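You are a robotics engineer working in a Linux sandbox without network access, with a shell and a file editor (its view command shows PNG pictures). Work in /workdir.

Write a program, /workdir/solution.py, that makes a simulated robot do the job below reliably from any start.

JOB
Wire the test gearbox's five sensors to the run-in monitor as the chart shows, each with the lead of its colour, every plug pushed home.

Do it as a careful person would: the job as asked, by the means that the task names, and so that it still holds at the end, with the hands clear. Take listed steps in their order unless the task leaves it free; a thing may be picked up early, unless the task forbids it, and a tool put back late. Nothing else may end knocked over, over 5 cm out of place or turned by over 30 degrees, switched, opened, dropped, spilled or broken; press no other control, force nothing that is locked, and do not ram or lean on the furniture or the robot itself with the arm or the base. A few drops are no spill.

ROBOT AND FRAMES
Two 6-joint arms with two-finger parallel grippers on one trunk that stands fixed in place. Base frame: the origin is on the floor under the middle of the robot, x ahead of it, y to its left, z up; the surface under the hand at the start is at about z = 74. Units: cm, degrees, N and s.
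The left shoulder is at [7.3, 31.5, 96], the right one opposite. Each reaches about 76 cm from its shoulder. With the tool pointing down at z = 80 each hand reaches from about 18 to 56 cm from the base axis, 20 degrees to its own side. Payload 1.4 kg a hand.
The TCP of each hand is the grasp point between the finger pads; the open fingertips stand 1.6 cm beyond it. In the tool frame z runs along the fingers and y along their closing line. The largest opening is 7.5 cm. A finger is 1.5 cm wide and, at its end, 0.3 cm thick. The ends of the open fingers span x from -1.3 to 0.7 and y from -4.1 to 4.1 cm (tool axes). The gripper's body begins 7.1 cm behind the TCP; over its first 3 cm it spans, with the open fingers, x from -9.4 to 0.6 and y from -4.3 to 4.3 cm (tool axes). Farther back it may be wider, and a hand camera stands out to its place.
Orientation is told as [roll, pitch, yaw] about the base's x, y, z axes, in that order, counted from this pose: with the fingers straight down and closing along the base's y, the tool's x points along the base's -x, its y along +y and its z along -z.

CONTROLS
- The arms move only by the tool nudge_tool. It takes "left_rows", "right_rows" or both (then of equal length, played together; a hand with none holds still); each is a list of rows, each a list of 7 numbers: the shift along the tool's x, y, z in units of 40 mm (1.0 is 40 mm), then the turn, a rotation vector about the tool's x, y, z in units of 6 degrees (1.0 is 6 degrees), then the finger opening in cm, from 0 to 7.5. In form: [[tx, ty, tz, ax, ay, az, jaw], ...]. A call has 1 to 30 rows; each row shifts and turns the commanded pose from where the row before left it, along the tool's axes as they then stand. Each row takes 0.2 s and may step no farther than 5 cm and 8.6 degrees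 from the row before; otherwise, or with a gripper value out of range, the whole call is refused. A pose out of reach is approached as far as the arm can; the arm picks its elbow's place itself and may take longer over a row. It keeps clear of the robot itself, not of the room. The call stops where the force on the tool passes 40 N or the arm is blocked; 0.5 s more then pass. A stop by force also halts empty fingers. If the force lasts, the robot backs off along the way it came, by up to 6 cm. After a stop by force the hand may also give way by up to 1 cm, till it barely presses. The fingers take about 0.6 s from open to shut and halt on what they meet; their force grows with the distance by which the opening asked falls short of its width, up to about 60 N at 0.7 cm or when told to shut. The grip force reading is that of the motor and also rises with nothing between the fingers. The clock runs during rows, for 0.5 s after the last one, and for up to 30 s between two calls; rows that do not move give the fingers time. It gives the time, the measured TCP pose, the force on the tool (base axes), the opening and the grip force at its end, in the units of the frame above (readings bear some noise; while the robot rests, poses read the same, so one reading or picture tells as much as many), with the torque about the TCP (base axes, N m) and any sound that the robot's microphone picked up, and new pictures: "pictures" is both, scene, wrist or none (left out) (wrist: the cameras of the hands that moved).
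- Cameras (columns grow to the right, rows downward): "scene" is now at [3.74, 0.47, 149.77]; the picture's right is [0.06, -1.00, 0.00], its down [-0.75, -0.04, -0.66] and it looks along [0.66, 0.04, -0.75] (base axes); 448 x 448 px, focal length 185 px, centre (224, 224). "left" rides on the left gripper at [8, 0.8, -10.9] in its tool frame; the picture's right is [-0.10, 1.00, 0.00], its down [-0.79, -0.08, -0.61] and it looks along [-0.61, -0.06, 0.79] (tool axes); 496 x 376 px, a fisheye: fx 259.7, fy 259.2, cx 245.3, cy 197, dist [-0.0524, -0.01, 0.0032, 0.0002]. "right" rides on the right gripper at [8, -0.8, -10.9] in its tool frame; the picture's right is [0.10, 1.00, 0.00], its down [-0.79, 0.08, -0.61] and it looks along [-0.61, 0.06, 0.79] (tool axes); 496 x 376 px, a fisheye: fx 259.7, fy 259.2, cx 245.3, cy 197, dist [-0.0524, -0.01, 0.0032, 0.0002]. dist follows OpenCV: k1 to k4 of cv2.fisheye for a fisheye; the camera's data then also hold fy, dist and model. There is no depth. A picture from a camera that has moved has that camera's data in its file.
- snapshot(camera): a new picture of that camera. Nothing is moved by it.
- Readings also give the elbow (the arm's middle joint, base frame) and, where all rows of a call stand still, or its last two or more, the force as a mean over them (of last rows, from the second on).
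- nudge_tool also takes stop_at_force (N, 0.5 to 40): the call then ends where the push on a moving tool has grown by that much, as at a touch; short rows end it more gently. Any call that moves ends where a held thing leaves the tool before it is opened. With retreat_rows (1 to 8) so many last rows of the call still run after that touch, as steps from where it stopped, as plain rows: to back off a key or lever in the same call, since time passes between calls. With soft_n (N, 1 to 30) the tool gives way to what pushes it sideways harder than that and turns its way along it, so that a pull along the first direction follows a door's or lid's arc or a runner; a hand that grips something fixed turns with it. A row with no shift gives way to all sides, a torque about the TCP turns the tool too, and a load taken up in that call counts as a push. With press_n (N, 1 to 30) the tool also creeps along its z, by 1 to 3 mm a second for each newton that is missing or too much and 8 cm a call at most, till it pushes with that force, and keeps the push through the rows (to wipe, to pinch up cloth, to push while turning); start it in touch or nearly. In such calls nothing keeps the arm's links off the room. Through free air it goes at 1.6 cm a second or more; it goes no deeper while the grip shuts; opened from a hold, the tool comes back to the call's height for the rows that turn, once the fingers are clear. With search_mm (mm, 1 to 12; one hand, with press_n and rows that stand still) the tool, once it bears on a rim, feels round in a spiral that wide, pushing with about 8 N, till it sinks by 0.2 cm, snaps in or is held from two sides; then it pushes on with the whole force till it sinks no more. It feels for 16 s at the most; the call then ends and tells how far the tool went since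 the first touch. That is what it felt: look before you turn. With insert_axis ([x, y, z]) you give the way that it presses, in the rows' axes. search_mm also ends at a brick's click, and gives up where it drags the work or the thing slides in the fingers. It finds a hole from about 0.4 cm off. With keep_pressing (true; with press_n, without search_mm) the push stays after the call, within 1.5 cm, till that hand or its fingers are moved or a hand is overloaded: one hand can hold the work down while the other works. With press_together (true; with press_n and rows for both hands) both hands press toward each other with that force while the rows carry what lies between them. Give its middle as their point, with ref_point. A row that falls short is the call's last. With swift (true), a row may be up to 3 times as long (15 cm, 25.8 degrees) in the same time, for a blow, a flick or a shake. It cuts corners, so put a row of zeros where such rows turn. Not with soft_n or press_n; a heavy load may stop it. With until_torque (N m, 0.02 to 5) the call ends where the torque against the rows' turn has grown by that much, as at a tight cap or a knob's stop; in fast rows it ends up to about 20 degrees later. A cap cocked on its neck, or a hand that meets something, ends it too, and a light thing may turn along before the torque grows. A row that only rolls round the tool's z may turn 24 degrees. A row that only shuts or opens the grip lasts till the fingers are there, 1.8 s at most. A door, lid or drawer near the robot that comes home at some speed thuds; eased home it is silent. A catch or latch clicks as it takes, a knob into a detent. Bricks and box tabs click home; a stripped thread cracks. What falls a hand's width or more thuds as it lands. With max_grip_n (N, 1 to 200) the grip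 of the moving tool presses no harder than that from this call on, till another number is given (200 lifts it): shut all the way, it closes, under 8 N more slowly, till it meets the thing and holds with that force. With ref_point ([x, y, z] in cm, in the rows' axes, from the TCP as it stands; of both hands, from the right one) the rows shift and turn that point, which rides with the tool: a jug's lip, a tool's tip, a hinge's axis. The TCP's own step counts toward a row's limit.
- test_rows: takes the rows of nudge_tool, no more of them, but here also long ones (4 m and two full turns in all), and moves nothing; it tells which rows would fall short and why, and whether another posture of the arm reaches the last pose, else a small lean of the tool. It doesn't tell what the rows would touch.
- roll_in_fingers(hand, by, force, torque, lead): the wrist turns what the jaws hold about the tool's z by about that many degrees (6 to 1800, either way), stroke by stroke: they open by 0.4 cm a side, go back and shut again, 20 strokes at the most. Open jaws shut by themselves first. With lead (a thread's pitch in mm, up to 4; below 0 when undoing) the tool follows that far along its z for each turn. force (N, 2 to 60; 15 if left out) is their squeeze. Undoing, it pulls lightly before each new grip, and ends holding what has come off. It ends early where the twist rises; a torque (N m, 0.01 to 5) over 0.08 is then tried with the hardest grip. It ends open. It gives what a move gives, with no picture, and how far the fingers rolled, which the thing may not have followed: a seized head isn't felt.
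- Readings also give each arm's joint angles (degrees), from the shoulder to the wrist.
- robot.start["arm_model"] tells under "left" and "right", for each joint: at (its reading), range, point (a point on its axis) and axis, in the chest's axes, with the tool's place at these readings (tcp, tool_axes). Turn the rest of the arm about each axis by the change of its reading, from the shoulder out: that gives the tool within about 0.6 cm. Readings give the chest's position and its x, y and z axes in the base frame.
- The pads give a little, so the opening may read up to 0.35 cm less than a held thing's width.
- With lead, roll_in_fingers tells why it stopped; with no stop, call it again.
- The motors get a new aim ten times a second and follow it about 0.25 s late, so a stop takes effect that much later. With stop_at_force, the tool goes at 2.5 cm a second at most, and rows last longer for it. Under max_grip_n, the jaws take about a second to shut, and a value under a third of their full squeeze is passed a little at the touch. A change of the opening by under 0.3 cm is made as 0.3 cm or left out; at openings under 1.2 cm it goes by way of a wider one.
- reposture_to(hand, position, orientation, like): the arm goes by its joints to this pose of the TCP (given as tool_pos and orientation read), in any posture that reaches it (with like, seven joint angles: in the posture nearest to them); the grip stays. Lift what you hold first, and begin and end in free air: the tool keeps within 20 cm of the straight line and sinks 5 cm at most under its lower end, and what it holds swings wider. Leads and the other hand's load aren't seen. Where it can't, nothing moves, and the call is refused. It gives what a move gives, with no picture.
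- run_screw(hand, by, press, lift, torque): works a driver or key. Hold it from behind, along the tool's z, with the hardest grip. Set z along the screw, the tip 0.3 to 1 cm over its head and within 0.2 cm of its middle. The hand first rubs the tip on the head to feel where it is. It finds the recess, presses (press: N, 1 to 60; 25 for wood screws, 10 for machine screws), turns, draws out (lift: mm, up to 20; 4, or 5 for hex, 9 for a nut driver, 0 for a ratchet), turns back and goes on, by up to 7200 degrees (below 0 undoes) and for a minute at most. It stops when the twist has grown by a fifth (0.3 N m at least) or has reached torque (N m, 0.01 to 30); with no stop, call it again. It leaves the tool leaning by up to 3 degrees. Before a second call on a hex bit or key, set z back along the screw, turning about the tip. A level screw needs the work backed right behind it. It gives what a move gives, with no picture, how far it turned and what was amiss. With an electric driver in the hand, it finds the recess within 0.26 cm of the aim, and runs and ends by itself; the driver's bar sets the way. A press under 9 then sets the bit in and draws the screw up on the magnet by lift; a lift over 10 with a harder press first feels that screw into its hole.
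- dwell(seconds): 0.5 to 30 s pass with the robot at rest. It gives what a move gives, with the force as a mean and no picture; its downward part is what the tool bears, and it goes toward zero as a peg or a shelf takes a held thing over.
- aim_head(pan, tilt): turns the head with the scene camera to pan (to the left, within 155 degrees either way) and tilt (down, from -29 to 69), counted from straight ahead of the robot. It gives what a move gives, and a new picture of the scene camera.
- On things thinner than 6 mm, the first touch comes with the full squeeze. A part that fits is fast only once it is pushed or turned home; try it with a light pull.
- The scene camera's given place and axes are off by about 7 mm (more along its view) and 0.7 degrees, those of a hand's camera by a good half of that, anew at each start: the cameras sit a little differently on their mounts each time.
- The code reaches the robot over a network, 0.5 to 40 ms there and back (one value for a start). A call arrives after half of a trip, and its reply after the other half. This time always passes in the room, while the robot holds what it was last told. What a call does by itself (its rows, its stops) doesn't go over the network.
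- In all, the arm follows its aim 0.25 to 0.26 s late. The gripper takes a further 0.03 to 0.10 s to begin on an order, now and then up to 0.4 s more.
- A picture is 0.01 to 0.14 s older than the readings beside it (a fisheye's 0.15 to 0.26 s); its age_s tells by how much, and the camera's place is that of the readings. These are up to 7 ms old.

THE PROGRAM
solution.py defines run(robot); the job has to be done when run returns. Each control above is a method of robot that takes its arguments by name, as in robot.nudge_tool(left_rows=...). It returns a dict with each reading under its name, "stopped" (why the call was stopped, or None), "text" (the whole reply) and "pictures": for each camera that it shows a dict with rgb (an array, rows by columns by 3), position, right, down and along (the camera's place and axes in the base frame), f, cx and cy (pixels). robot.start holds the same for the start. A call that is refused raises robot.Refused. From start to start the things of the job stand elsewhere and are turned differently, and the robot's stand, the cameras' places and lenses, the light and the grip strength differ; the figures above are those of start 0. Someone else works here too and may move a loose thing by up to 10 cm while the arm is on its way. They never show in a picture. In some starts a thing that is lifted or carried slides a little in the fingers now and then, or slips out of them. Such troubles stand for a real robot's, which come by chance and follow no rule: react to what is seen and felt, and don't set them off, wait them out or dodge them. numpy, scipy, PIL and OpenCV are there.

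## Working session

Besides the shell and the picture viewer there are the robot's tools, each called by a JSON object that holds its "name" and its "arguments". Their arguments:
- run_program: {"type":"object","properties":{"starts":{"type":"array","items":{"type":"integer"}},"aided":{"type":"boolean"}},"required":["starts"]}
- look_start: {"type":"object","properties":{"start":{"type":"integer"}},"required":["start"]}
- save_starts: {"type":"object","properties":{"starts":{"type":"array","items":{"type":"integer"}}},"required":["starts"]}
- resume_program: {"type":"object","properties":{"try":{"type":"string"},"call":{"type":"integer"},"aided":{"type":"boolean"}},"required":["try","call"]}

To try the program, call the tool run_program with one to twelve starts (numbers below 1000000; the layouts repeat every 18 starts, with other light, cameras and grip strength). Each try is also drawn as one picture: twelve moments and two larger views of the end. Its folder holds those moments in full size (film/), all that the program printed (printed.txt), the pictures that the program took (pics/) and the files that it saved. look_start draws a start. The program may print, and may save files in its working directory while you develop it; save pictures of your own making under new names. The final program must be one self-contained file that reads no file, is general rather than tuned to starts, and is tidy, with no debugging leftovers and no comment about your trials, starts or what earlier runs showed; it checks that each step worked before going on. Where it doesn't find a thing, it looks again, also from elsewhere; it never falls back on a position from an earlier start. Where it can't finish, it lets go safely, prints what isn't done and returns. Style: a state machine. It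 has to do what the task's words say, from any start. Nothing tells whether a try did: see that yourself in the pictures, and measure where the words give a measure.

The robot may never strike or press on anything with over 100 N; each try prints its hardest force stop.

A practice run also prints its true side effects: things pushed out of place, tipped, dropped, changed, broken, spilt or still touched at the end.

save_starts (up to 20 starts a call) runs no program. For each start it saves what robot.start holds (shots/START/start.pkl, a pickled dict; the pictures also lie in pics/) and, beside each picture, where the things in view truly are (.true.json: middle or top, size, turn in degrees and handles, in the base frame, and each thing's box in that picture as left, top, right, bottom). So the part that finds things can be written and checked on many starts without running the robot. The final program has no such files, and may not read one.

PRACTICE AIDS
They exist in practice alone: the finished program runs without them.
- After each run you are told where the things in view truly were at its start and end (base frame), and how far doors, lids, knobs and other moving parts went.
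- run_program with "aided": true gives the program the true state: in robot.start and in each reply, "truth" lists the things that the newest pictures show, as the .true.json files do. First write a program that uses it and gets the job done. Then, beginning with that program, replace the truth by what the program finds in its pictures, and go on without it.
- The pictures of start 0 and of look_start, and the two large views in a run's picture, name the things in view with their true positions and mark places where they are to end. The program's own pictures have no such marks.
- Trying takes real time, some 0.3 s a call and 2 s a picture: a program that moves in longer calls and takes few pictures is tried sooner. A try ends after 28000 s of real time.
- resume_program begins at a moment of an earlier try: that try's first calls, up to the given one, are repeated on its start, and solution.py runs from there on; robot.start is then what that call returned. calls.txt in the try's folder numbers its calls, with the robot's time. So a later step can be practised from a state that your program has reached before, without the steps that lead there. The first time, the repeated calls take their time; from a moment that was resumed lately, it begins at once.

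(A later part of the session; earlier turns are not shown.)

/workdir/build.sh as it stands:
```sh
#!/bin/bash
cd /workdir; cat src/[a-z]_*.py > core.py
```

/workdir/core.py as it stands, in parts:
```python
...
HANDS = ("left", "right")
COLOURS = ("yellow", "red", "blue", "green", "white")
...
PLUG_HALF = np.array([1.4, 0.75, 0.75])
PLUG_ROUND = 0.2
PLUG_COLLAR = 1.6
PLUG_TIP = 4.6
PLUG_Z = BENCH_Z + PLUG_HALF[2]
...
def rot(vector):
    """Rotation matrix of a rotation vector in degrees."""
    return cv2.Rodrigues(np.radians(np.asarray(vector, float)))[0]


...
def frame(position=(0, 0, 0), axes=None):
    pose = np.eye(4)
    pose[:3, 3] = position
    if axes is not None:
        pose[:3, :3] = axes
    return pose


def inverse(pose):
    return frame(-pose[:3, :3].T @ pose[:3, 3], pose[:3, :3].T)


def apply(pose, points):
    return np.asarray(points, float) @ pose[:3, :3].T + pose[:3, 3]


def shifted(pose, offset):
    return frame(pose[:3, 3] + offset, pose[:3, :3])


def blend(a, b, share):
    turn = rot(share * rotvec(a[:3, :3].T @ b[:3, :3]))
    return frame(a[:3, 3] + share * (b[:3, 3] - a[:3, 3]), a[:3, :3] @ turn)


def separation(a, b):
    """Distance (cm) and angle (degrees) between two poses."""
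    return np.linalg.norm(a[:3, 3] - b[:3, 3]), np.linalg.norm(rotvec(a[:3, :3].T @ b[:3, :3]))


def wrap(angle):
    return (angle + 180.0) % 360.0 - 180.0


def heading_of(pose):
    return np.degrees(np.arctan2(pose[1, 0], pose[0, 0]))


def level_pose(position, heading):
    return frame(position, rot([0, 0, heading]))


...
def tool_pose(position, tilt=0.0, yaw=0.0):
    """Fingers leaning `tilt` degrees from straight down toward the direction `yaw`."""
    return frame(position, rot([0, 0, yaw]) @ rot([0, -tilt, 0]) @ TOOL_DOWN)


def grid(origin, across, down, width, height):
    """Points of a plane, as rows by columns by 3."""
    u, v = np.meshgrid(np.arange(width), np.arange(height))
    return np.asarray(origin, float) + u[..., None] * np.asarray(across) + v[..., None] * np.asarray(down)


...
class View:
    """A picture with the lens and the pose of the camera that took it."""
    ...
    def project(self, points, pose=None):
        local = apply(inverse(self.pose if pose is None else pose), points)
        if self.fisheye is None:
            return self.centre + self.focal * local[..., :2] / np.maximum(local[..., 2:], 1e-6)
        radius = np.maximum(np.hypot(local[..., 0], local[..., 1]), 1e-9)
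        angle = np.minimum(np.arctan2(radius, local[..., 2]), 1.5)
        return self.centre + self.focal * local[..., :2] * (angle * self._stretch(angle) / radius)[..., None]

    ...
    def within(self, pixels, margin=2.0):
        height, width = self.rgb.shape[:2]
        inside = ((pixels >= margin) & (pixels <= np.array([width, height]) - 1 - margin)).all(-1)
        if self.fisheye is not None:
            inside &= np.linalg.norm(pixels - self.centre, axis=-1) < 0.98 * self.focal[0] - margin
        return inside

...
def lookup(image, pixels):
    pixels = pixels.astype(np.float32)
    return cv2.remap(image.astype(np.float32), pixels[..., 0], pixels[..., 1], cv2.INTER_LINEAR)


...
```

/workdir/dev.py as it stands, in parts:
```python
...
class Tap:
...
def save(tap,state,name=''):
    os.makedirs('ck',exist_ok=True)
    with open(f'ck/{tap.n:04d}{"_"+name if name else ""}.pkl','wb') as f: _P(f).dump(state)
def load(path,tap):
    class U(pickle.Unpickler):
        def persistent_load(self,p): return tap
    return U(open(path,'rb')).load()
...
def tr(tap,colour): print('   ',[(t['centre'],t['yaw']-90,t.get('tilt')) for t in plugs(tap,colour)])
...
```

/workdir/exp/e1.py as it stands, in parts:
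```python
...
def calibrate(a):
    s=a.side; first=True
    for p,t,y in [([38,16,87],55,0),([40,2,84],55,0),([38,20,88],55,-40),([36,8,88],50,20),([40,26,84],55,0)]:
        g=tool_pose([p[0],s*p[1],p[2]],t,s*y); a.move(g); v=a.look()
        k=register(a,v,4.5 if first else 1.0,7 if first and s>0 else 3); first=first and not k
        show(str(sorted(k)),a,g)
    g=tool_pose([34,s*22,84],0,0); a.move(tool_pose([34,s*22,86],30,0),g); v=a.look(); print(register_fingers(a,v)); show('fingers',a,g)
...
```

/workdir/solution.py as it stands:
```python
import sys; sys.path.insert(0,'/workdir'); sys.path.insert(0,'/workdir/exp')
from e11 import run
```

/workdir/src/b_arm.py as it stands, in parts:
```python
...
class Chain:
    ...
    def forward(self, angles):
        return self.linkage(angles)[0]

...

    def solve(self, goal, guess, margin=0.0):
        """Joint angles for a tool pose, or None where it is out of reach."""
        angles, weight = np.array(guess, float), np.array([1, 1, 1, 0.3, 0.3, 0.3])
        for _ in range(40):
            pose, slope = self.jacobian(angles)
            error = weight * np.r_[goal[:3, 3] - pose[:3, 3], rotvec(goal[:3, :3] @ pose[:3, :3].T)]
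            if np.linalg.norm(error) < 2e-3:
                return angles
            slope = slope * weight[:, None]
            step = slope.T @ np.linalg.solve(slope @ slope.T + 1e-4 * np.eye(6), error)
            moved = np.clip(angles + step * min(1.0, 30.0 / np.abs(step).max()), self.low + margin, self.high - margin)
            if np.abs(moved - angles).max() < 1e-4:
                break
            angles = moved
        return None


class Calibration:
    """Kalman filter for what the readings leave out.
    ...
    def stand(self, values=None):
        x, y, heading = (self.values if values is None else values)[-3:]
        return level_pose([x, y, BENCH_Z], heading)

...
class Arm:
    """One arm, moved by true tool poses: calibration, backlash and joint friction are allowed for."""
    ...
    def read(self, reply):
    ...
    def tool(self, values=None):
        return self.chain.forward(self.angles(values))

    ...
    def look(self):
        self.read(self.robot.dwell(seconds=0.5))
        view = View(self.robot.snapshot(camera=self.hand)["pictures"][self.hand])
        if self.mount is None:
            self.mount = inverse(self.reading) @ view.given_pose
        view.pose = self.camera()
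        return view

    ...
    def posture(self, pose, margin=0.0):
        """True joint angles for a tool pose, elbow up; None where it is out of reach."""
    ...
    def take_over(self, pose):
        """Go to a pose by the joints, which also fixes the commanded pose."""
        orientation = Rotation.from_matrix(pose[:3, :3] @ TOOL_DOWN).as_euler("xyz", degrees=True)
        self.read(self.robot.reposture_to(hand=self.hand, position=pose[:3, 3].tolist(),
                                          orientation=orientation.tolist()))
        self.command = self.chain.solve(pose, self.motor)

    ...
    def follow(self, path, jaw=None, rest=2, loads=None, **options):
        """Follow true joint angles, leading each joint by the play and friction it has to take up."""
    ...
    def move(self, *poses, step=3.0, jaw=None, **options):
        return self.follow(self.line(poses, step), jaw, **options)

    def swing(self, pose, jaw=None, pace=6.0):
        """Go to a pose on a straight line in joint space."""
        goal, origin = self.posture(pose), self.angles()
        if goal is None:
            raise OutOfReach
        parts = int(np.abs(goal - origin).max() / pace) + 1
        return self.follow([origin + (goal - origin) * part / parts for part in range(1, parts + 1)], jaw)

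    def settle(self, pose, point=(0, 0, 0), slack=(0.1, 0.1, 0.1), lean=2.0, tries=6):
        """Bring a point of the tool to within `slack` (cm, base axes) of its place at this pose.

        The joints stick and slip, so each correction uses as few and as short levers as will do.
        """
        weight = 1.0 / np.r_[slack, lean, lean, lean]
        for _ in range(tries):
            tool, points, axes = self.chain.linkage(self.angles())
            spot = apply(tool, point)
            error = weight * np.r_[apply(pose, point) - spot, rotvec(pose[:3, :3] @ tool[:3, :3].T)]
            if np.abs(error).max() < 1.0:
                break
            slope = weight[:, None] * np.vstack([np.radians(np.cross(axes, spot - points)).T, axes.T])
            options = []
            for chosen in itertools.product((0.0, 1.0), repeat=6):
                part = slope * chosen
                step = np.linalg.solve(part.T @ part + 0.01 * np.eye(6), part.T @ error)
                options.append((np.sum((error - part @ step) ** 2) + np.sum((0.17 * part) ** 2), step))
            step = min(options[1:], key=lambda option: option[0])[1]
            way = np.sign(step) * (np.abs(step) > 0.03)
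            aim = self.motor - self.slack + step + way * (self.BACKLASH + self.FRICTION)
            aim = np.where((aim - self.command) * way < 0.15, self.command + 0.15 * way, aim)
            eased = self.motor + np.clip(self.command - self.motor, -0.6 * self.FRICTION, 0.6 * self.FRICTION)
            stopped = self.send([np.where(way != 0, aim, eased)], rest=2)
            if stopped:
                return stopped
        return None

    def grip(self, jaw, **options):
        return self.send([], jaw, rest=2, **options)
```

View /workdir/v/m.png

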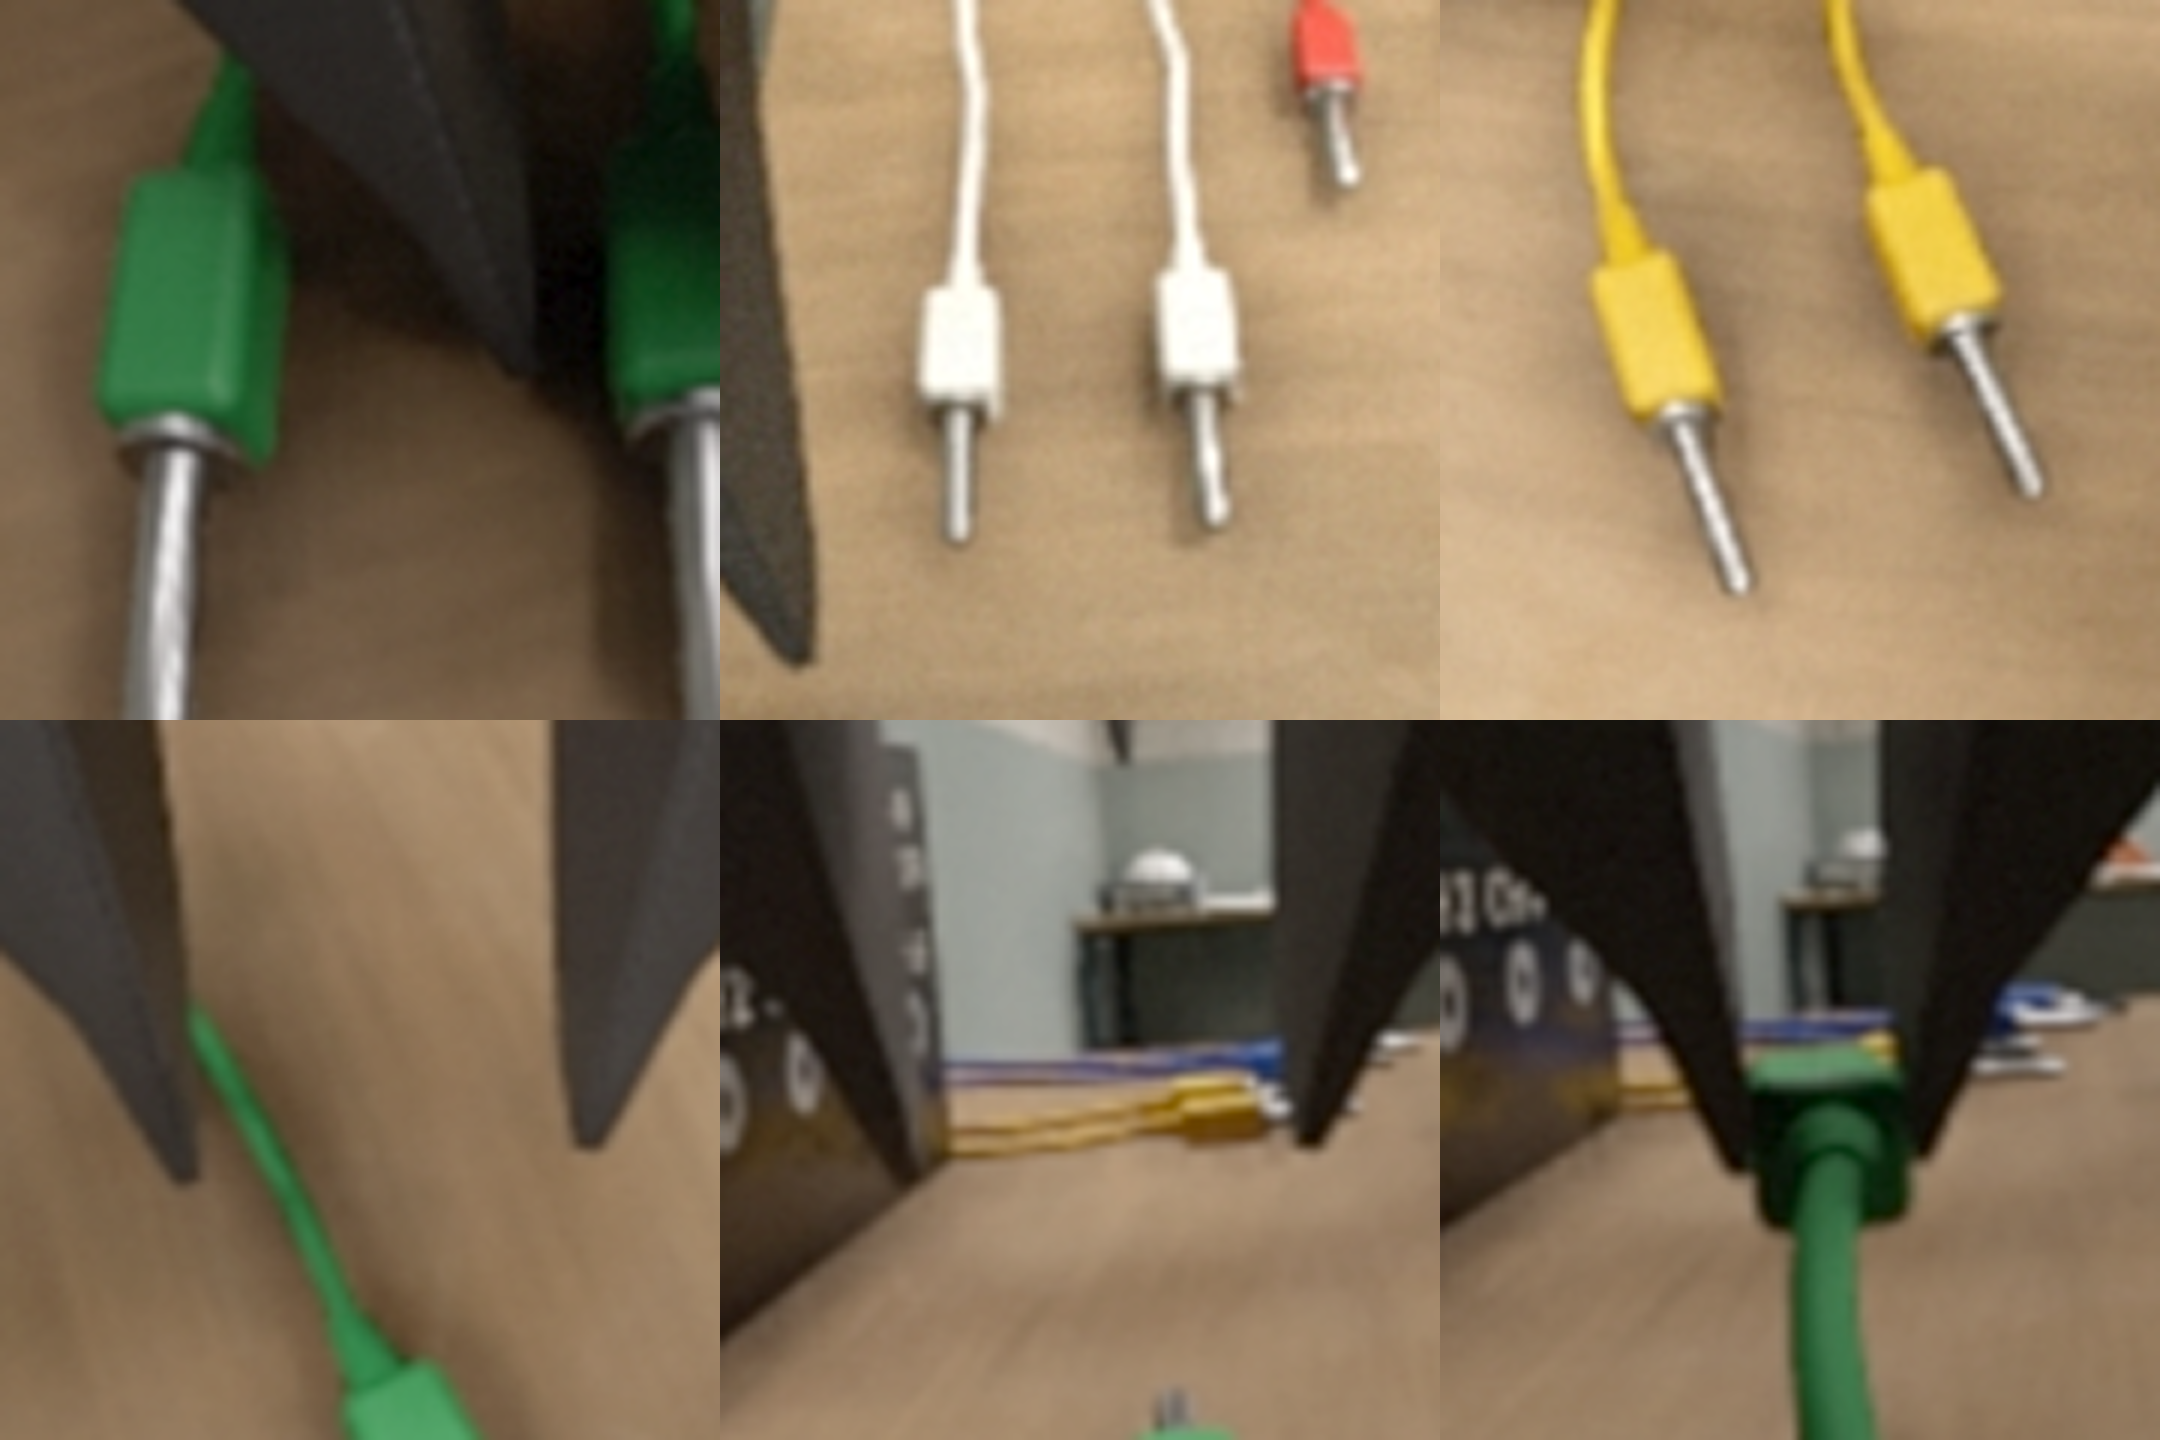

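```bash
cd /workdir; cat > src/d_plugs.py <<'E'


# ---------------------------------------------------------------- seeing the plugs

def box_points(low, high):
    return np.array(list(itertools.product(*zip(low, high))), float)


def lathe_points(*rings):
    turn = np.linspace(0, 2 * np.pi, 12, endpoint=False)
    return np.vstack([np.c_[np.full(12, x), radius * np.cos(turn), radius * np.sin(turn)] for x, radius in rings])


BODY = np.vstack([box_points(-half, half) for half in PLUG_HALF - PLUG_ROUND * np.r_[1 - np.eye(3), [[0.42] * 3],
                                                                                    0.3 + 0.7 * np.eye(3)]])
RELIEF = lathe_points((-PLUG_HALF[0], 0.45), (-2.8, 0.24))
PIN = lathe_points((PLUG_COLLAR, 0.3), (PLUG_TIP - 0.2, 0.3), (PLUG_TIP, 0.1))

# What stands on the bench, and the bench's top (stand frame).
MONITOR = box_points([0, -24.2, 0], [13.0, 3.3, 13.7])
SENSOR_ROW = box_points([0, 5.0, 0], [4.0, 35.0, 9.0])
GEARBOX = box_points([3.0, 5.0, 0], [16.0, 35.0, 19.0])
BENCH_LOW, BENCH_HIGH = np.array([-20.0, -56.0]), np.array([40.0, 64.0])


def ramp(values, low, high):
    return np.clip((values - low) / (high - low), 0.0, 1.0)


def fill(canvas, pixels, value=1.0):
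    hull = cv2.convexHull(np.round(np.clip(pixels, -2000, 2000) * 16).astype(np.int32))
    return cv2.fillConvexPoly(canvas, hull, value, cv2.LINE_8, 4)


class Sight:
    """What a view shows: for each pixel, how much it has of each lead's colour and of bare metal."""

    def __init__(self, view):
        self.view = view
        logs = np.log(cv2.GaussianBlur(view.rgb.astype(np.float32), (0, 0), 0.6) + 6.0)
        warm, cool, light = logs[..., 0] - logs[..., 1], logs[..., 1] - logs[..., 2], logs.max(2)
        wood = (warm > 0.11) & (warm < 0.42) & (cool > 0.18) & (cool < 0.62) & (light > 4.0)
        wood_warm, wood_cool, wood_light = [np.median(part[wood]) if wood.sum() > 500 else usual
                                            for part, usual in ((warm, 0.23), (cool, 0.34), (light, 4.8))]
        grey = 1.0 - ramp(np.hypot(warm - 0.02, cool - 0.03) / np.hypot(wood_warm, wood_cool), 0.3, 0.65)
        lit = ramp(light, 2.7, 3.1)
        self.maps = {
            "red": ramp(warm - wood_warm, 0.25, 0.6) * (1.0 - ramp(cool - wood_cool, 0.3, 0.6)) * lit,
            "green": ramp(-warm, 0.0, 0.35) * ramp(cool, 0.0, 0.15) * lit,
            "blue": ramp(-cool, 0.05, 0.35) * lit,
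            "yellow": ramp(cool - wood_cool, 0.15, 0.45) * ramp(warm, -0.15, -0.02) * ramp(-warm, -0.7, -0.5) * lit,
            "white": grey * ramp(light - wood_light, -0.45, -0.2),
            "metal": grey * ramp(light - wood_light, -0.9, -0.6)}
        self.wood = wood
        self.shown = (1.0 - grey * (1.0 - ramp(light - wood_light, -0.9, -0.6))) * lit
        rows, columns = np.indices(light.shape)
        self.shown *= view.within(np.stack([columns, rows], -1))

    def hide(self, corners):
        """Leave out what the hull of these points covers in the picture."""
        pairs = np.array(list(itertools.combinations(corners, 2)))
        shares = np.linspace(0, 1, 7)[:, None, None]
        points = (pairs[:, 0] * shares + pairs[:, 1] * (1 - shares)).reshape(-1, 3)
        points = points[apply(inverse(self.view.pose), points)[:, 2] > 1.0]
        if len(points) > 2:
            fill(self.shown, self.view.project(points), 0.0)

    def from_above(self, points, name):
        pixels = self.view.project(points)
        return lookup(self.maps[name] * self.shown, pixels), lookup(self.shown, pixels)

    def match(self, colour, centre, headings, reach, cell):
        """The pose of a plug lying near `centre` that fits best, how well it fits and how much of it is seen."""
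        half, room = int(6.5 / cell), int(reach / cell)
        size, eye = 2 * (half + room) + 1, self.view.pose[:3, 3] - centre
        points = grid(centre - [(half + room) * cell, (half + room) * cell, 0], [cell, 0, 0], [0, cell, 0], size, size)
        own, shown = self.from_above(points, colour)
        own, metal = 2 * own - shown, 2 * self.from_above(points, "metal")[0] - shown
        band = cv2.getStructuringElement(cv2.MORPH_ELLIPSE, (2 * int(0.5 / cell) + 1,) * 2)
        best = (-np.inf,)
        for heading in headings:
            parts = []
            for part in (BODY, RELIEF, PIN):
                part = part @ rot([0, 0, heading]).T
                flat = eye[:2] + (part[:, :2] - eye[:2]) * (eye[2] / (eye[2] - part[:, 2:]))
                parts.append(fill(np.zeros((2 * half + 1,) * 2, np.float32), flat / cell + half))
            plastic = np.maximum(parts[0], parts[1])
            pin = parts[2] * (1 - plastic)
            whole = plastic + pin
            own_shape = plastic - (cv2.dilate(plastic, band) - plastic) * (1 - pin * (colour == "white"))
            own_shape -= pin * (colour != "white")
            pin_shape = pin - 0.4 * cv2.dilate(pin, band) * (1 - whole)
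            fits = cv2.matchTemplate(own, own_shape, cv2.TM_CCORR) + cv2.matchTemplate(metal, pin_shape, cv2.TM_CCORR)
            row, column = np.unravel_index(fits.argmax(), fits.shape)
            fit = fits[row, column] / (np.abs(own_shape).sum() + np.abs(pin_shape).sum())
            if fit > best[0]:
                window = np.s_[row:row + 2 * half + 1, column:column + 2 * half + 1]
                filled = ((own + shown)[window] * parts[0]).sum() / (2 * parts[0].sum())
                best = (fit, filled, level_pose(points[row + half, column + half], heading))
        return best

    def plug_near(self, colour, centre):
        """Like `match`, for any heading."""
        pose = self.match(colour, centre, range(0, 360, 12), 1.0, 0.15)[2]
        pose = self.match(colour, pose[:3, 3], heading_of(pose) + np.arange(-9, 10, 3), 0.4, 0.08)[2]
        return self.match(colour, pose[:3, 3], heading_of(pose) + np.arange(-2, 3), 0.2, 0.05)

    def plugs(self, colour, stand, reach=42.0):
        """The plugs of this colour that lie on the bench, best fit first."""
        cell, low = 0.2, BENCH_LOW - 3.0
        width, height = ((BENCH_HIGH + 3.0 - low) / cell).astype(int)
        points = apply(stand, grid([*low, PLUG_HALF[2]], [cell, 0, 0], [0, cell, 0], width, height))
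        rays = points - self.view.pose[:3, 3]
        distance = np.linalg.norm(rays, axis=-1)
        own = self.from_above(points, colour)[0] * (distance < reach) * (-rays[..., 2] > 0.4 * distance)
        solid = cv2.GaussianBlur(own, (0, 0), 0.5 / cell)
        peaks = np.nonzero((solid == ndimage.maximum_filter(solid, 13)) & (solid > 0.62))
        found = []
        for index in np.argsort(-solid[peaks])[:8]:
            fit, filled, pose = self.plug_near(colour, points[peaks][index])
            if fit > 0.35 and filled > 0.6:
                found.append((fit, filled, pose))
        found.sort(key=lambda item: -item[0])
        return [item for index, item in enumerate(found)
                if all(separation(item[2], other[2])[0] > 1.4 for other in found[:index])]
E
./build.sh; cat > tp1.py <<'E'
from core import *
import pickle,json,time,sys
def draw(im,v,pose,col=(255,0,255)):
    for part in (BODY,RELIEF,PIN):
        px=v.project(apply(pose,part)); cv2.polylines(im,[cv2.convexHull(np.round((px+.5)*SC*16-8).astype(np.int32))],True,col,1,cv2.LINE_AA,4)
SC=1
if __name__=='__main__':
 ims=[]
 for i in range(18):
  s=pickle.load(open(f'shots/{i}/start.pkl','rb'))
  for h in HANDS:
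    v=View(s['pictures'][h]); t0=time.time(); S=Sight(v); im=v.rgb.copy(); stand=level_pose([48,0,74],0); o=f'{i}{h[0]} '
    for c in COLOURS:
        for fit,filled,p in S.plugs(c,stand):
            draw(im,v,p); o+=f'{c[0]}({p[0,3]:.0f},{p[1,3]:.0f},{heading_of(p):.0f}|{fit:.2f},{filled:.2f}) '
    print(o,round(time.time()-t0,1)); ims.append(im[::-1,::-1][40:340])
 cv2.imwrite('v/m.png',np.vstack([np.hstack(ims[i:i+4]) for i in range(0,24,4)])[...,::-1])
E
python3 tp1.py
```

```text
0l r(49,53,178|0.69,0.74) r(50,48,-14|0.45,0.69) g(37,40,164|0.72,0.73) g(36,36,165|0.70,0.71) w(38,61,180|0.79,0.88) w(38,56,180|0.79,0.87) w(26,31,-124|0.43,0.88) w(25,36,-137|0.42,0.93)  0.9
0r y(40,-29,-168|0.76,0.97) y(41,-34,-167|0.72,0.97) b(39,-43,165|0.83,0.91) b(38,-48,165|0.82,0.92) w(36,-58,14|0.39,0.95)  1.3
1l r(45,45,161|0.80,0.95) r(46,49,161|0.80,0.93) g(44,28,166|0.84,0.91) g(45,33,166|0.82,0.93)  1.4
1r y(39,-31,152|0.74,0.97) y(36,-35,157|0.73,0.97) b(46,-46,179|0.79,0.85) b(46,-50,-172|0.79,0.85)  1.1
2l w(41,59,145|0.81,0.90) w(38,55,145|0.80,0.88) w(26,25,-84|0.41,0.61) w(51,55,175|0.40,0.63)  0.5
2r y(37,-25,180|0.81,0.94) y(37,-20,180|0.72,0.77) y(52,-14,44|0.40,0.73) b(43,-40,-152|0.80,0.86) b(46,-44,-152|0.80,0.87) w(49,-57,-103|0.53,0.92) w(28,-48,84|0.47,0.74) w(33,-55,-18|0.42,0.92) w(37,-55,-163|0.39,0.93)  1.2
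3l r(37,41,156|0.86,0.96) r(40,45,152|0.85,0.94) g(48,33,-177|0.76,0.82) w(48,49,158|0.74,0.99) w(52,54,157|0.67,0.99) w(53,22,-2|0.43,0.85) w(52,9,10|0.41,0.73) w(26,9,118|0.37,0.87)  1.2
3r y(37,-34,-161|0.83,0.96) y(38,-38,-159|0.79,0.97) y(64,-25,-20|0.44,0.67) y(54,-24,179|0.39,0.67) y(49,-26,39|0.38,0.63) b(38,-47,-163|0.81,0.91) b(39,-52,-162|0.80,0.91)  1.0
4l r(49,51,180|0.70,0.77) r(49,56,179|0.68,0.76) w(39,60,0|0.77,0.91) w(39,65,1|0.77,0.90)  0.6
4r y(40,-26,-154|0.76,0.94) y(42,-30,-152|0.74,0.95) b(39,-42,-170|0.81,0.88) b(40,-47,-169|0.81,0.88) w(46,-52,-109|0.41,0.95) w(30,-51,-16|0.39,0.92) w(37,-51,171|0.37,0.93)  1.3
5l r(43,44,-179|0.82,0.87) r(42,48,180|0.82,0.87) g(37,24,149|0.87,0.92) g(39,28,149|0.86,0.94) w(42,54,176|0.79,0.93) w(42,58,176|0.76,0.96) w(52,5,-83|0.42,0.70) w(53,13,87|0.39,0.76)  1.4
5r y(39,-23,-174|0.81,0.95) y(39,-28,-174|0.77,0.96) b(45,-42,-167|0.80,0.84) b(46,-47,-167|0.79,0.84) w(49,-56,-100|0.55,0.97) w(49,-58,72|0.48,0.94) w(28,-47,85|0.41,0.61) w(35,-55,13|0.37,0.93)  1.1
6l r(49,45,-166|0.76,0.81) r(48,49,-155|0.76,0.83) g(40,30,154|0.82,0.91) g(42,34,154|0.80,0.91) g(50,33,-155|0.39,0.64) w(36,46,1|0.76,0.88) w(36,50,3|0.75,0.87) w(55,26,-146|0.46,0.85)  1.1
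6r y(37,-22,141|0.71,0.77) y(34,-26,143|0.69,0.79) b(47,-42,-149|0.77,0.81) b(49,-46,-148|0.74,0.79) w(45,-57,-105|0.58,0.87) w(45,-59,75|0.55,0.87) w(25,-11,-115|0.38,0.89)  1.0
7l r(40,46,-168|0.80,0.93) r(39,51,-168|0.79,0.92) g(37,33,169|0.83,0.94) g(38,38,169|0.83,0.93) w(52,46,165|0.75,0.89)  1.1
7r y(45,-35,-162|0.68,0.93) y(44,-30,-161|0.67,0.96) b(41,-44,-141|0.77,0.83) b(44,-48,-141|0.77,0.83) w(50,-57,-104|0.52,0.84)  1.0
8l r(50,45,180|0.76,0.81) r(50,50,180|0.69,0.76) g(41,39,-169|0.82,0.84) g(42,34,-168|0.81,0.87) w(38,49,154|0.81,0.95) w(40,54,155|0.79,0.93) w(47,50,39|0.49,0.71) w(53,6,-83|0.39,0.66)  1.2
8r y(35,-26,-159|0.82,0.96) y(37,-30,-159|0.78,0.96) y(47,-29,9|0.37,0.61) b(36,-38,154|0.84,0.87) b(34,-42,154|0.83,0.88) w(46,-57,-108|0.48,0.96) w(34,-55,-19|0.42,0.94)  1.3
9l w(44,55,-34|0.76,0.90) w(42,51,-32|0.75,0.89) w(25,33,-154|0.43,0.82) w(27,28,82|0.39,0.80) w(25,27,177|0.38,0.90)  0.6
9r y(48,-33,-147|0.75,0.94) y(45,-31,-141|0.75,0.95) y(52,-31,169|0.42,0.77) y(58,-34,-42|0.41,0.75) b(43,-45,-169|0.82,0.91) b(44,-50,-168|0.81,0.92) w(50,-59,-136|0.44,0.96) w(64,-25,37|0.41,0.97) w(40,-59,-156|0.37,0.94) w(43,-59,-155|0.36,0.94)  1.2
10l r(47,53,168|0.69,0.78) w(38,58,172|0.78,0.88) w(38,53,173|0.77,0.84)  0.4
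10r y(45,-22,-167|0.73,0.95) y(46,-27,-167|0.71,0.95) y(55,-26,-167|0.39,0.72) y(50,-25,-56|0.36,0.64) b(46,-43,-150|0.83,0.92) b(43,-39,-149|0.82,0.92)  1.6
11l r(36,52,176|0.80,0.88) g(36,37,-178|0.76,0.80) g(37,33,-178|0.74,0.77) w(53,59,164|0.66,0.96) w(53,56,162|0.66,0.95)  0.9
11r y(41,-38,-177|0.79,0.94) y(41,-34,-177|0.76,0.97) b(41,-49,164|0.79,0.83) b(43,-45,164|0.78,0.82)  1.3
12l r(38,45,164|0.85,0.95) r(39,50,164|0.84,0.95) g(40,23,163|0.85,0.93) g(41,27,164|0.81,0.97) g(48,31,82|0.37,0.60) g(46,27,-117|0.36,0.60) w(36,56,-8|0.74,0.98) w(37,61,-6|0.54,0.87) w(54,5,8|0.49,0.93) w(59,28,-101|0.49,0.78) w(26,17,-83|0.41,0.96)  1.3
12r y(52,-34,147|0.67,0.90) y(49,-37,152|0.51,0.64) b(40,-40,-155|0.83,0.89) b(42,-44,-154|0.82,0.89)  1.3
13l r(46,51,174|0.69,0.71) w(36,58,178|0.77,0.87) w(36,53,-1|0.75,0.83)  0.4
13r y(37,-40,177|0.77,0.96) y(37,-35,178|0.74,0.98) b(39,-48,-170|0.81,0.90) b(39,-53,-169|0.80,0.90) w(49,-58,-104|0.55,0.94) w(35,-57,-16|0.42,0.91)  0.9
14l w(37,56,156|0.80,0.89) w(35,52,157|0.68,0.79)  0.3
14r y(40,-31,166|0.76,0.96) y(39,-36,167|0.74,0.96) b(51,-47,-154|0.79,0.84) b(49,-43,-154|0.79,0.83) w(51,-57,-90|0.52,0.97) w(29,-48,-81|0.48,0.85) w(34,-57,-16|0.40,0.91) w(26,-16,97|0.37,0.81)  1.1
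15l r(45,32,175|0.70,0.84) r(45,37,175|0.61,0.63) g(38,29,-153|0.82,0.89) g(40,24,-152|0.81,0.86) w(36,43,175|0.77,0.88) w(36,48,175|0.73,0.83) w(54,8,6|0.44,0.87) w(25,15,81|0.37,0.91)  1.1
15r y(39,-31,153|0.77,0.98) y(37,-35,153|0.73,0.97) b(40,-45,-161|0.79,0.88) b(38,-41,-161|0.78,0.89)  0.6
16l r(44,54,-150|0.78,0.83) r(46,50,-149|0.76,0.84) g(39,28,160|0.86,0.93) g(41,32,160|0.83,0.92) w(36,57,-13|0.70,0.98) w(53,6,13|0.47,0.82) w(53,12,88|0.42,0.72)  1.3
16r y(41,-26,-169|0.75,0.96) y(42,-30,-168|0.74,0.96) b(44,-35,-174|0.81,0.88) b(44,-39,-174|0.80,0.86) w(50,-51,-101|0.45,0.97) w(50,-54,-110|0.42,0.93) w(50,-57,-116|0.42,0.95)  1.2
17l r(34,48,168|0.82,0.94) r(35,43,168|0.80,0.96) g(37,34,-149|0.83,0.93) g(41,32,-140|0.83,0.90) w(44,52,170|0.78,0.90) w(44,57,-7|0.75,0.90) w(53,21,23|0.49,0.94) w(53,27,-122|0.45,0.78) w(25,15,-103|0.37,0.78)  1.1
17r y(42,-33,-128|0.71,0.98) y(46,-34,-138|0.64,0.95) y(58,-32,167|0.37,0.72) b(40,-48,-167|0.81,0.91) b(41,-52,-167|0.80,0.91) w(49,-58,-104|0.57,0.92)  1.0
```

View /workdir/v/m.png

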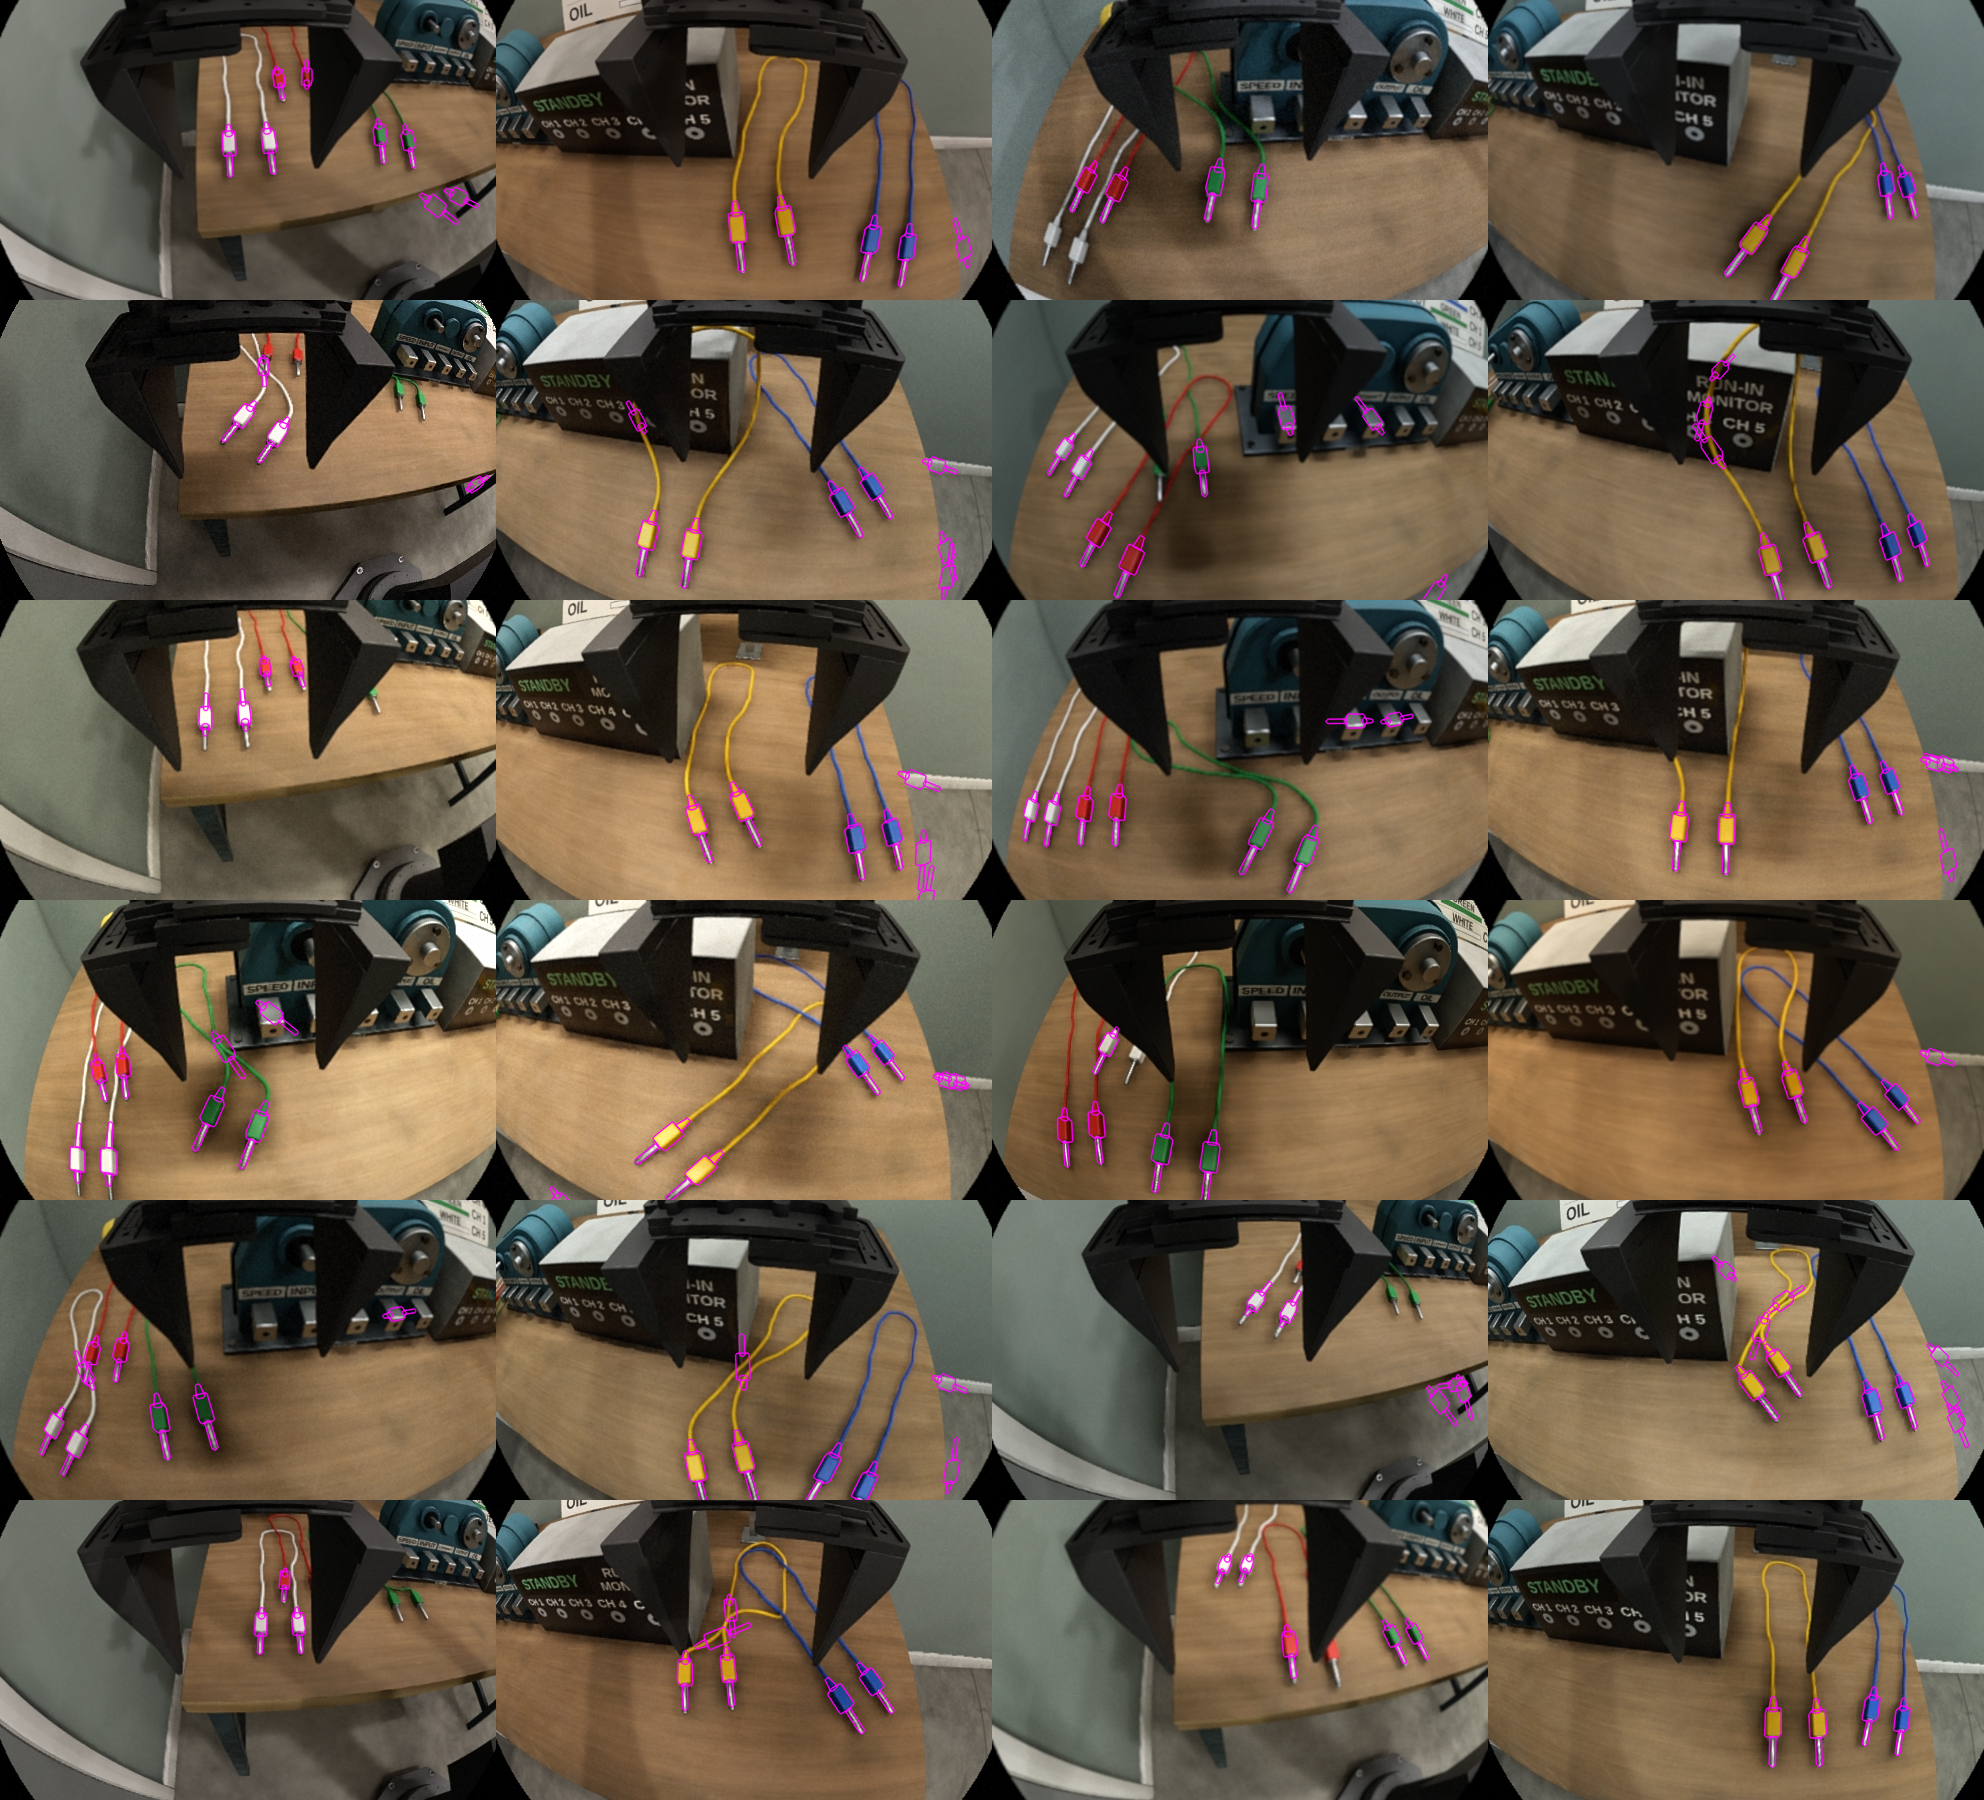

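```bash
cd /workdir; python3 - <<'E'
s=open('src/d_plugs.py').read()
s=s.replace("""PIN = lathe_points((PLUG_COLLAR, 0.3), (PLUG_TIP - 0.2, 0.3), (PLUG_TIP, 0.1))
""","""PIN = lathe_points((PLUG_COLLAR, 0.3), (PLUG_TIP - 0.2, 0.3), (PLUG_TIP, 0.1))
BEYOND_PIN = box_points([PLUG_TIP + 0.6, -0.7, -0.4], [PLUG_TIP + 1.6, 0.7, -0.1])
""")
s=s.replace("for part in (BODY, RELIEF, PIN):\n                part = part @","for part in (BODY, RELIEF, PIN, BEYOND_PIN):\n                part = part @")
s=s.replace("""            row, column = np.unravel_index(fits.argmax(), fits.shape)
""","""            if colour == "white":
                fits -= 3.0 * cv2.matchTemplate(own + shown, parts[3], cv2.TM_CCORR)
            row, column = np.unravel_index(fits.argmax(), fits.shape)
""")
s=s.replace("int(6.5 / cell)","int(7.0 / cell)")
open('src/d_plugs.py','w').write(s)
E
./build.sh; sed -i "s/for c in COLOURS:/for c in COLOURS[4:]:/; s/for h in HANDS:/for h in HANDS[:1]:/; s/range(0,24,4)/range(0,16,4)/" tp1.py; python3 tp1.py
```

```text
0l w(38,61,180|0.79,0.88) w(38,56,180|0.79,0.87) w(26,36,79|0.36,0.89)  0.6
1l  1.1
2l w(41,59,145|0.81,0.90) w(38,55,145|0.80,0.88)  0.6
3l w(48,49,158|0.74,0.99) w(52,54,157|0.67,0.99) w(52,9,10|0.41,0.73) w(54,22,-1|0.39,0.75)  1.1
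4l w(39,60,180|0.77,0.89) w(39,65,180|0.77,0.91)  0.3
5l w(42,54,176|0.79,0.93) w(42,58,176|0.76,0.96) w(52,6,-67|0.41,0.70) w(53,13,87|0.39,0.76)  1.1
6l w(36,50,-175|0.76,0.88) w(36,46,-177|0.75,0.88) w(55,26,-146|0.46,0.85)  0.8
7l w(52,46,165|0.75,0.89)  0.8
8l w(38,49,154|0.81,0.95) w(40,54,155|0.79,0.93) w(47,50,-141|0.46,0.73) w(53,6,-63|0.38,0.64)  1.1
9l w(44,55,147|0.79,0.90) w(42,51,148|0.79,0.89) w(25,33,58|0.37,0.81)  0.7
10l w(38,58,172|0.78,0.88) w(38,53,173|0.77,0.84)  0.3
11l w(52,56,162|0.62,0.92) w(52,59,162|0.61,0.91)  0.7
12l w(36,56,176|0.74,0.99) w(54,5,8|0.49,0.93) w(37,61,180|0.47,0.87) w(59,28,106|0.44,0.77)  1.1
13l w(36,58,178|0.77,0.87) w(35,53,178|0.75,0.82)  0.3
14l w(37,56,156|0.80,0.89) w(35,52,157|0.68,0.79)  0.3
15l w(36,43,175|0.77,0.88) w(36,48,175|0.73,0.83) w(54,8,6|0.44,0.87) w(25,15,81|0.37,0.91)  1.0
16l w(36,57,170|0.63,0.98) w(53,6,14|0.47,0.82) w(53,12,88|0.42,0.72)  1.1
17l w(44,52,170|0.78,0.90) w(44,57,174|0.76,0.90) w(53,21,23|0.49,0.94) w(53,27,-127|0.44,0.77) w(25,14,-107|0.36,0.79)  1.0
```

```bash
cd /workdir; python3 - <<'E'
s=open('src/b_arm.py').read()
s=s.replace('''    def solve(self, goal, guess, margin=0.0):
        """Joint angles for a tool pose, or None where it is out of reach."""''','''    def solve(self, goal, guess, margin=0.0, exact=True):
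        """Joint angles for a tool pose; where it is out of reach, None or (not `exact`) the nearest ones."""''')
s=s.replace('''            angles = moved
        return None
''','''            angles = moved
        return None if exact else angles
''')
a=s.index('    def swing('); b=s.index('    def settle(')
s=s[:a]+'''    def glide(self, *poses, jaw=None, step=4.0):
        """Go through these poses on straight lines, turning the way round that the joints allow."""
        path, angles, origin = [], self.angles(), self.tool()
        for pose in poses:
            first, last = angles, self.posture(pose)
            if last is None:
                raise OutOfReach
            parts = int(max(separation(origin, pose)[0] / step, np.abs(last - first).max() / (1.8 * step))) + 1
            for share in np.arange(1, parts + 1) / parts:
                between = first + share * (last - first)
                goal = frame(blend(origin, pose, share)[:3, 3], self.chain.forward(between)[:3, :3])
                angles = self.chain.solve(goal, between, exact=False)
                path.append(angles)
            origin = pose
        return self.follow(path, jaw)

'''+s[b:]
open('src/b_arm.py','w').write(s)
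E
./build.sh; cat > exp/prim.py <<'E'
from core import *
from dev import *
from e1 import calibrate
def see(a):
    s=Sight(a.look()); st=a.calibration.stand()
    for b in (MONITOR,SENSOR_ROW,GEARBOX): s.hide(apply(st,b))
    return s
def fmt(p): return f'({p[0,3]:.1f},{p[1,3]:.1f},{heading_of(p):.0f})'
def survey(a,colour,ys=(38,52),n=2):
    out=[]
    for y in ys:
        a.glide(tool_pose([36,a.side*y,92],0,0),jaw=1.5)
        for fit,filled,p in see(a).plugs(colour,a.calibration.stand()):
            if fit>.58 and all(separation(p,q)[0]>2.2 for q in out): out.append(p)
        if len(out)>=n: break
    print('survey',colour,[fmt(p) for p in out]); return out
def upright(a,p,forward,most=25):
    h=heading_of(p)+(0 if forward else 180)
    for m in sorted(np.arange(-most,most+1,5),key=abs):
        g=tool_pose([p[0,3],p[1,3],75.8],0,h+m)
        if a.posture(g,3) is not None and a.posture(shifted(g,[0,0,5]),2) is not None: return g,m
    return None,None
def take(a,colour,p,forward):
    g,m=upright(a,p,forward)
    a.glide(shifted(g,[0,0,max(4,a.tool()[2,3]-g[2,3]-6)]),shifted(g,[0,0,3.5]),jaw=3.6)
    fit,filled,p=see(a).plug_near(colour,p[:3,3]); g,m=upright(a,p,forward,35); print('hover',fmt(p),round(fit,2),'mismatch',m)
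    a.move(shifted(g,[0,0,2.0]),g,step=1); a.settle(g); a.grip(0); w=a.width
    s=see(a); fit,filled,p=s.plug_near(colour,p[:3,3]); held=inverse(a.tool())@p
    print('took',fmt(p),round(fit,2),'w',w,'held',held[:3,3],round(wrap(heading_of(p)-heading_of(a.tool())-180)),'tcp z',round(a.tool()[2,3],2))
    return held
def scene(r): r.snapshot(camera='scene')
def start(robot):
    r=Tap(robot); cal=Calibration(); cal.values[-3:]=[48.5,0,0]; A={h:Arm(r,h,cal) for h in HANDS}
    for a in A.values(): a.take_over(tool_pose([33,a.side*38,93],20,0))
    for a in A.values():
        calibrate(a); a.move(tool_pose([30,a.side*38,92],10,0))
    r.aim_head(pan=0,tilt=60); print('stand',cal.values[-3:])
    save(r,A); return r,A
def pivot(a,colour,p,tilt=47,ahead=0.85):
    a.grip(2.4); fit,filled,p=see(a).plug_near(colour,p[:3,3]); print('caged',fmt(p),round(fit,2))
    def at(t,z,back): return tool_pose([*apply(p,[-back,0,0])[:2],z],t,heading_of(p))
    g=at(tilt,75.65,ahead)
    a.move(at(0,76.1,0),at(tilt/2,76.15,.45),at(tilt,76.0,ahead),g,step=2); a.settle(g); see(a); a.grip(0); see(a)
    print('regripped w',a.width,'err',a.tool()[:3,3]-g[:3,3])
    return inverse(a.tool())@p
E
cat > exp/e12.py <<'E'
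from prim import *
def run(robot):
    r,A=start(robot); a=A['left']
    P=survey(a,'white',(52,40)); p=max(P,key=lambda p:p[1,3])
    held=take(a,'white',p,True); t=a.tool(); x,y=t[:2,3]; h=heading_of(t)+180
    a.glide(tool_pose([x,y,82],0,h),tool_pose([x+3,y-3,96],10,h-20)); scene(r)
    a.glide(tool_pose([40,35,100],15,60)); scene(r)
    a.glide(tool_pose([36,14,92],5,0)); scene(r)
    place=level_pose([36,12,PLUG_Z],0); g=place@inverse(held)
    a.glide(shifted(g,[0,0,3])); a.move(g,step=1); scene(r); save(r,A)
    held=pivot(a,'white',a.tool()@held); print(held); tr(r,'white'); save(r,A)
    a.move(shifted(a.tool(),[0,0,4.25])); see(a); scene(r); tr(r,'white')
    save(r,A)
E
sed -i 's/from e11/from e12/' solution.py
```

```text
(no output)
```

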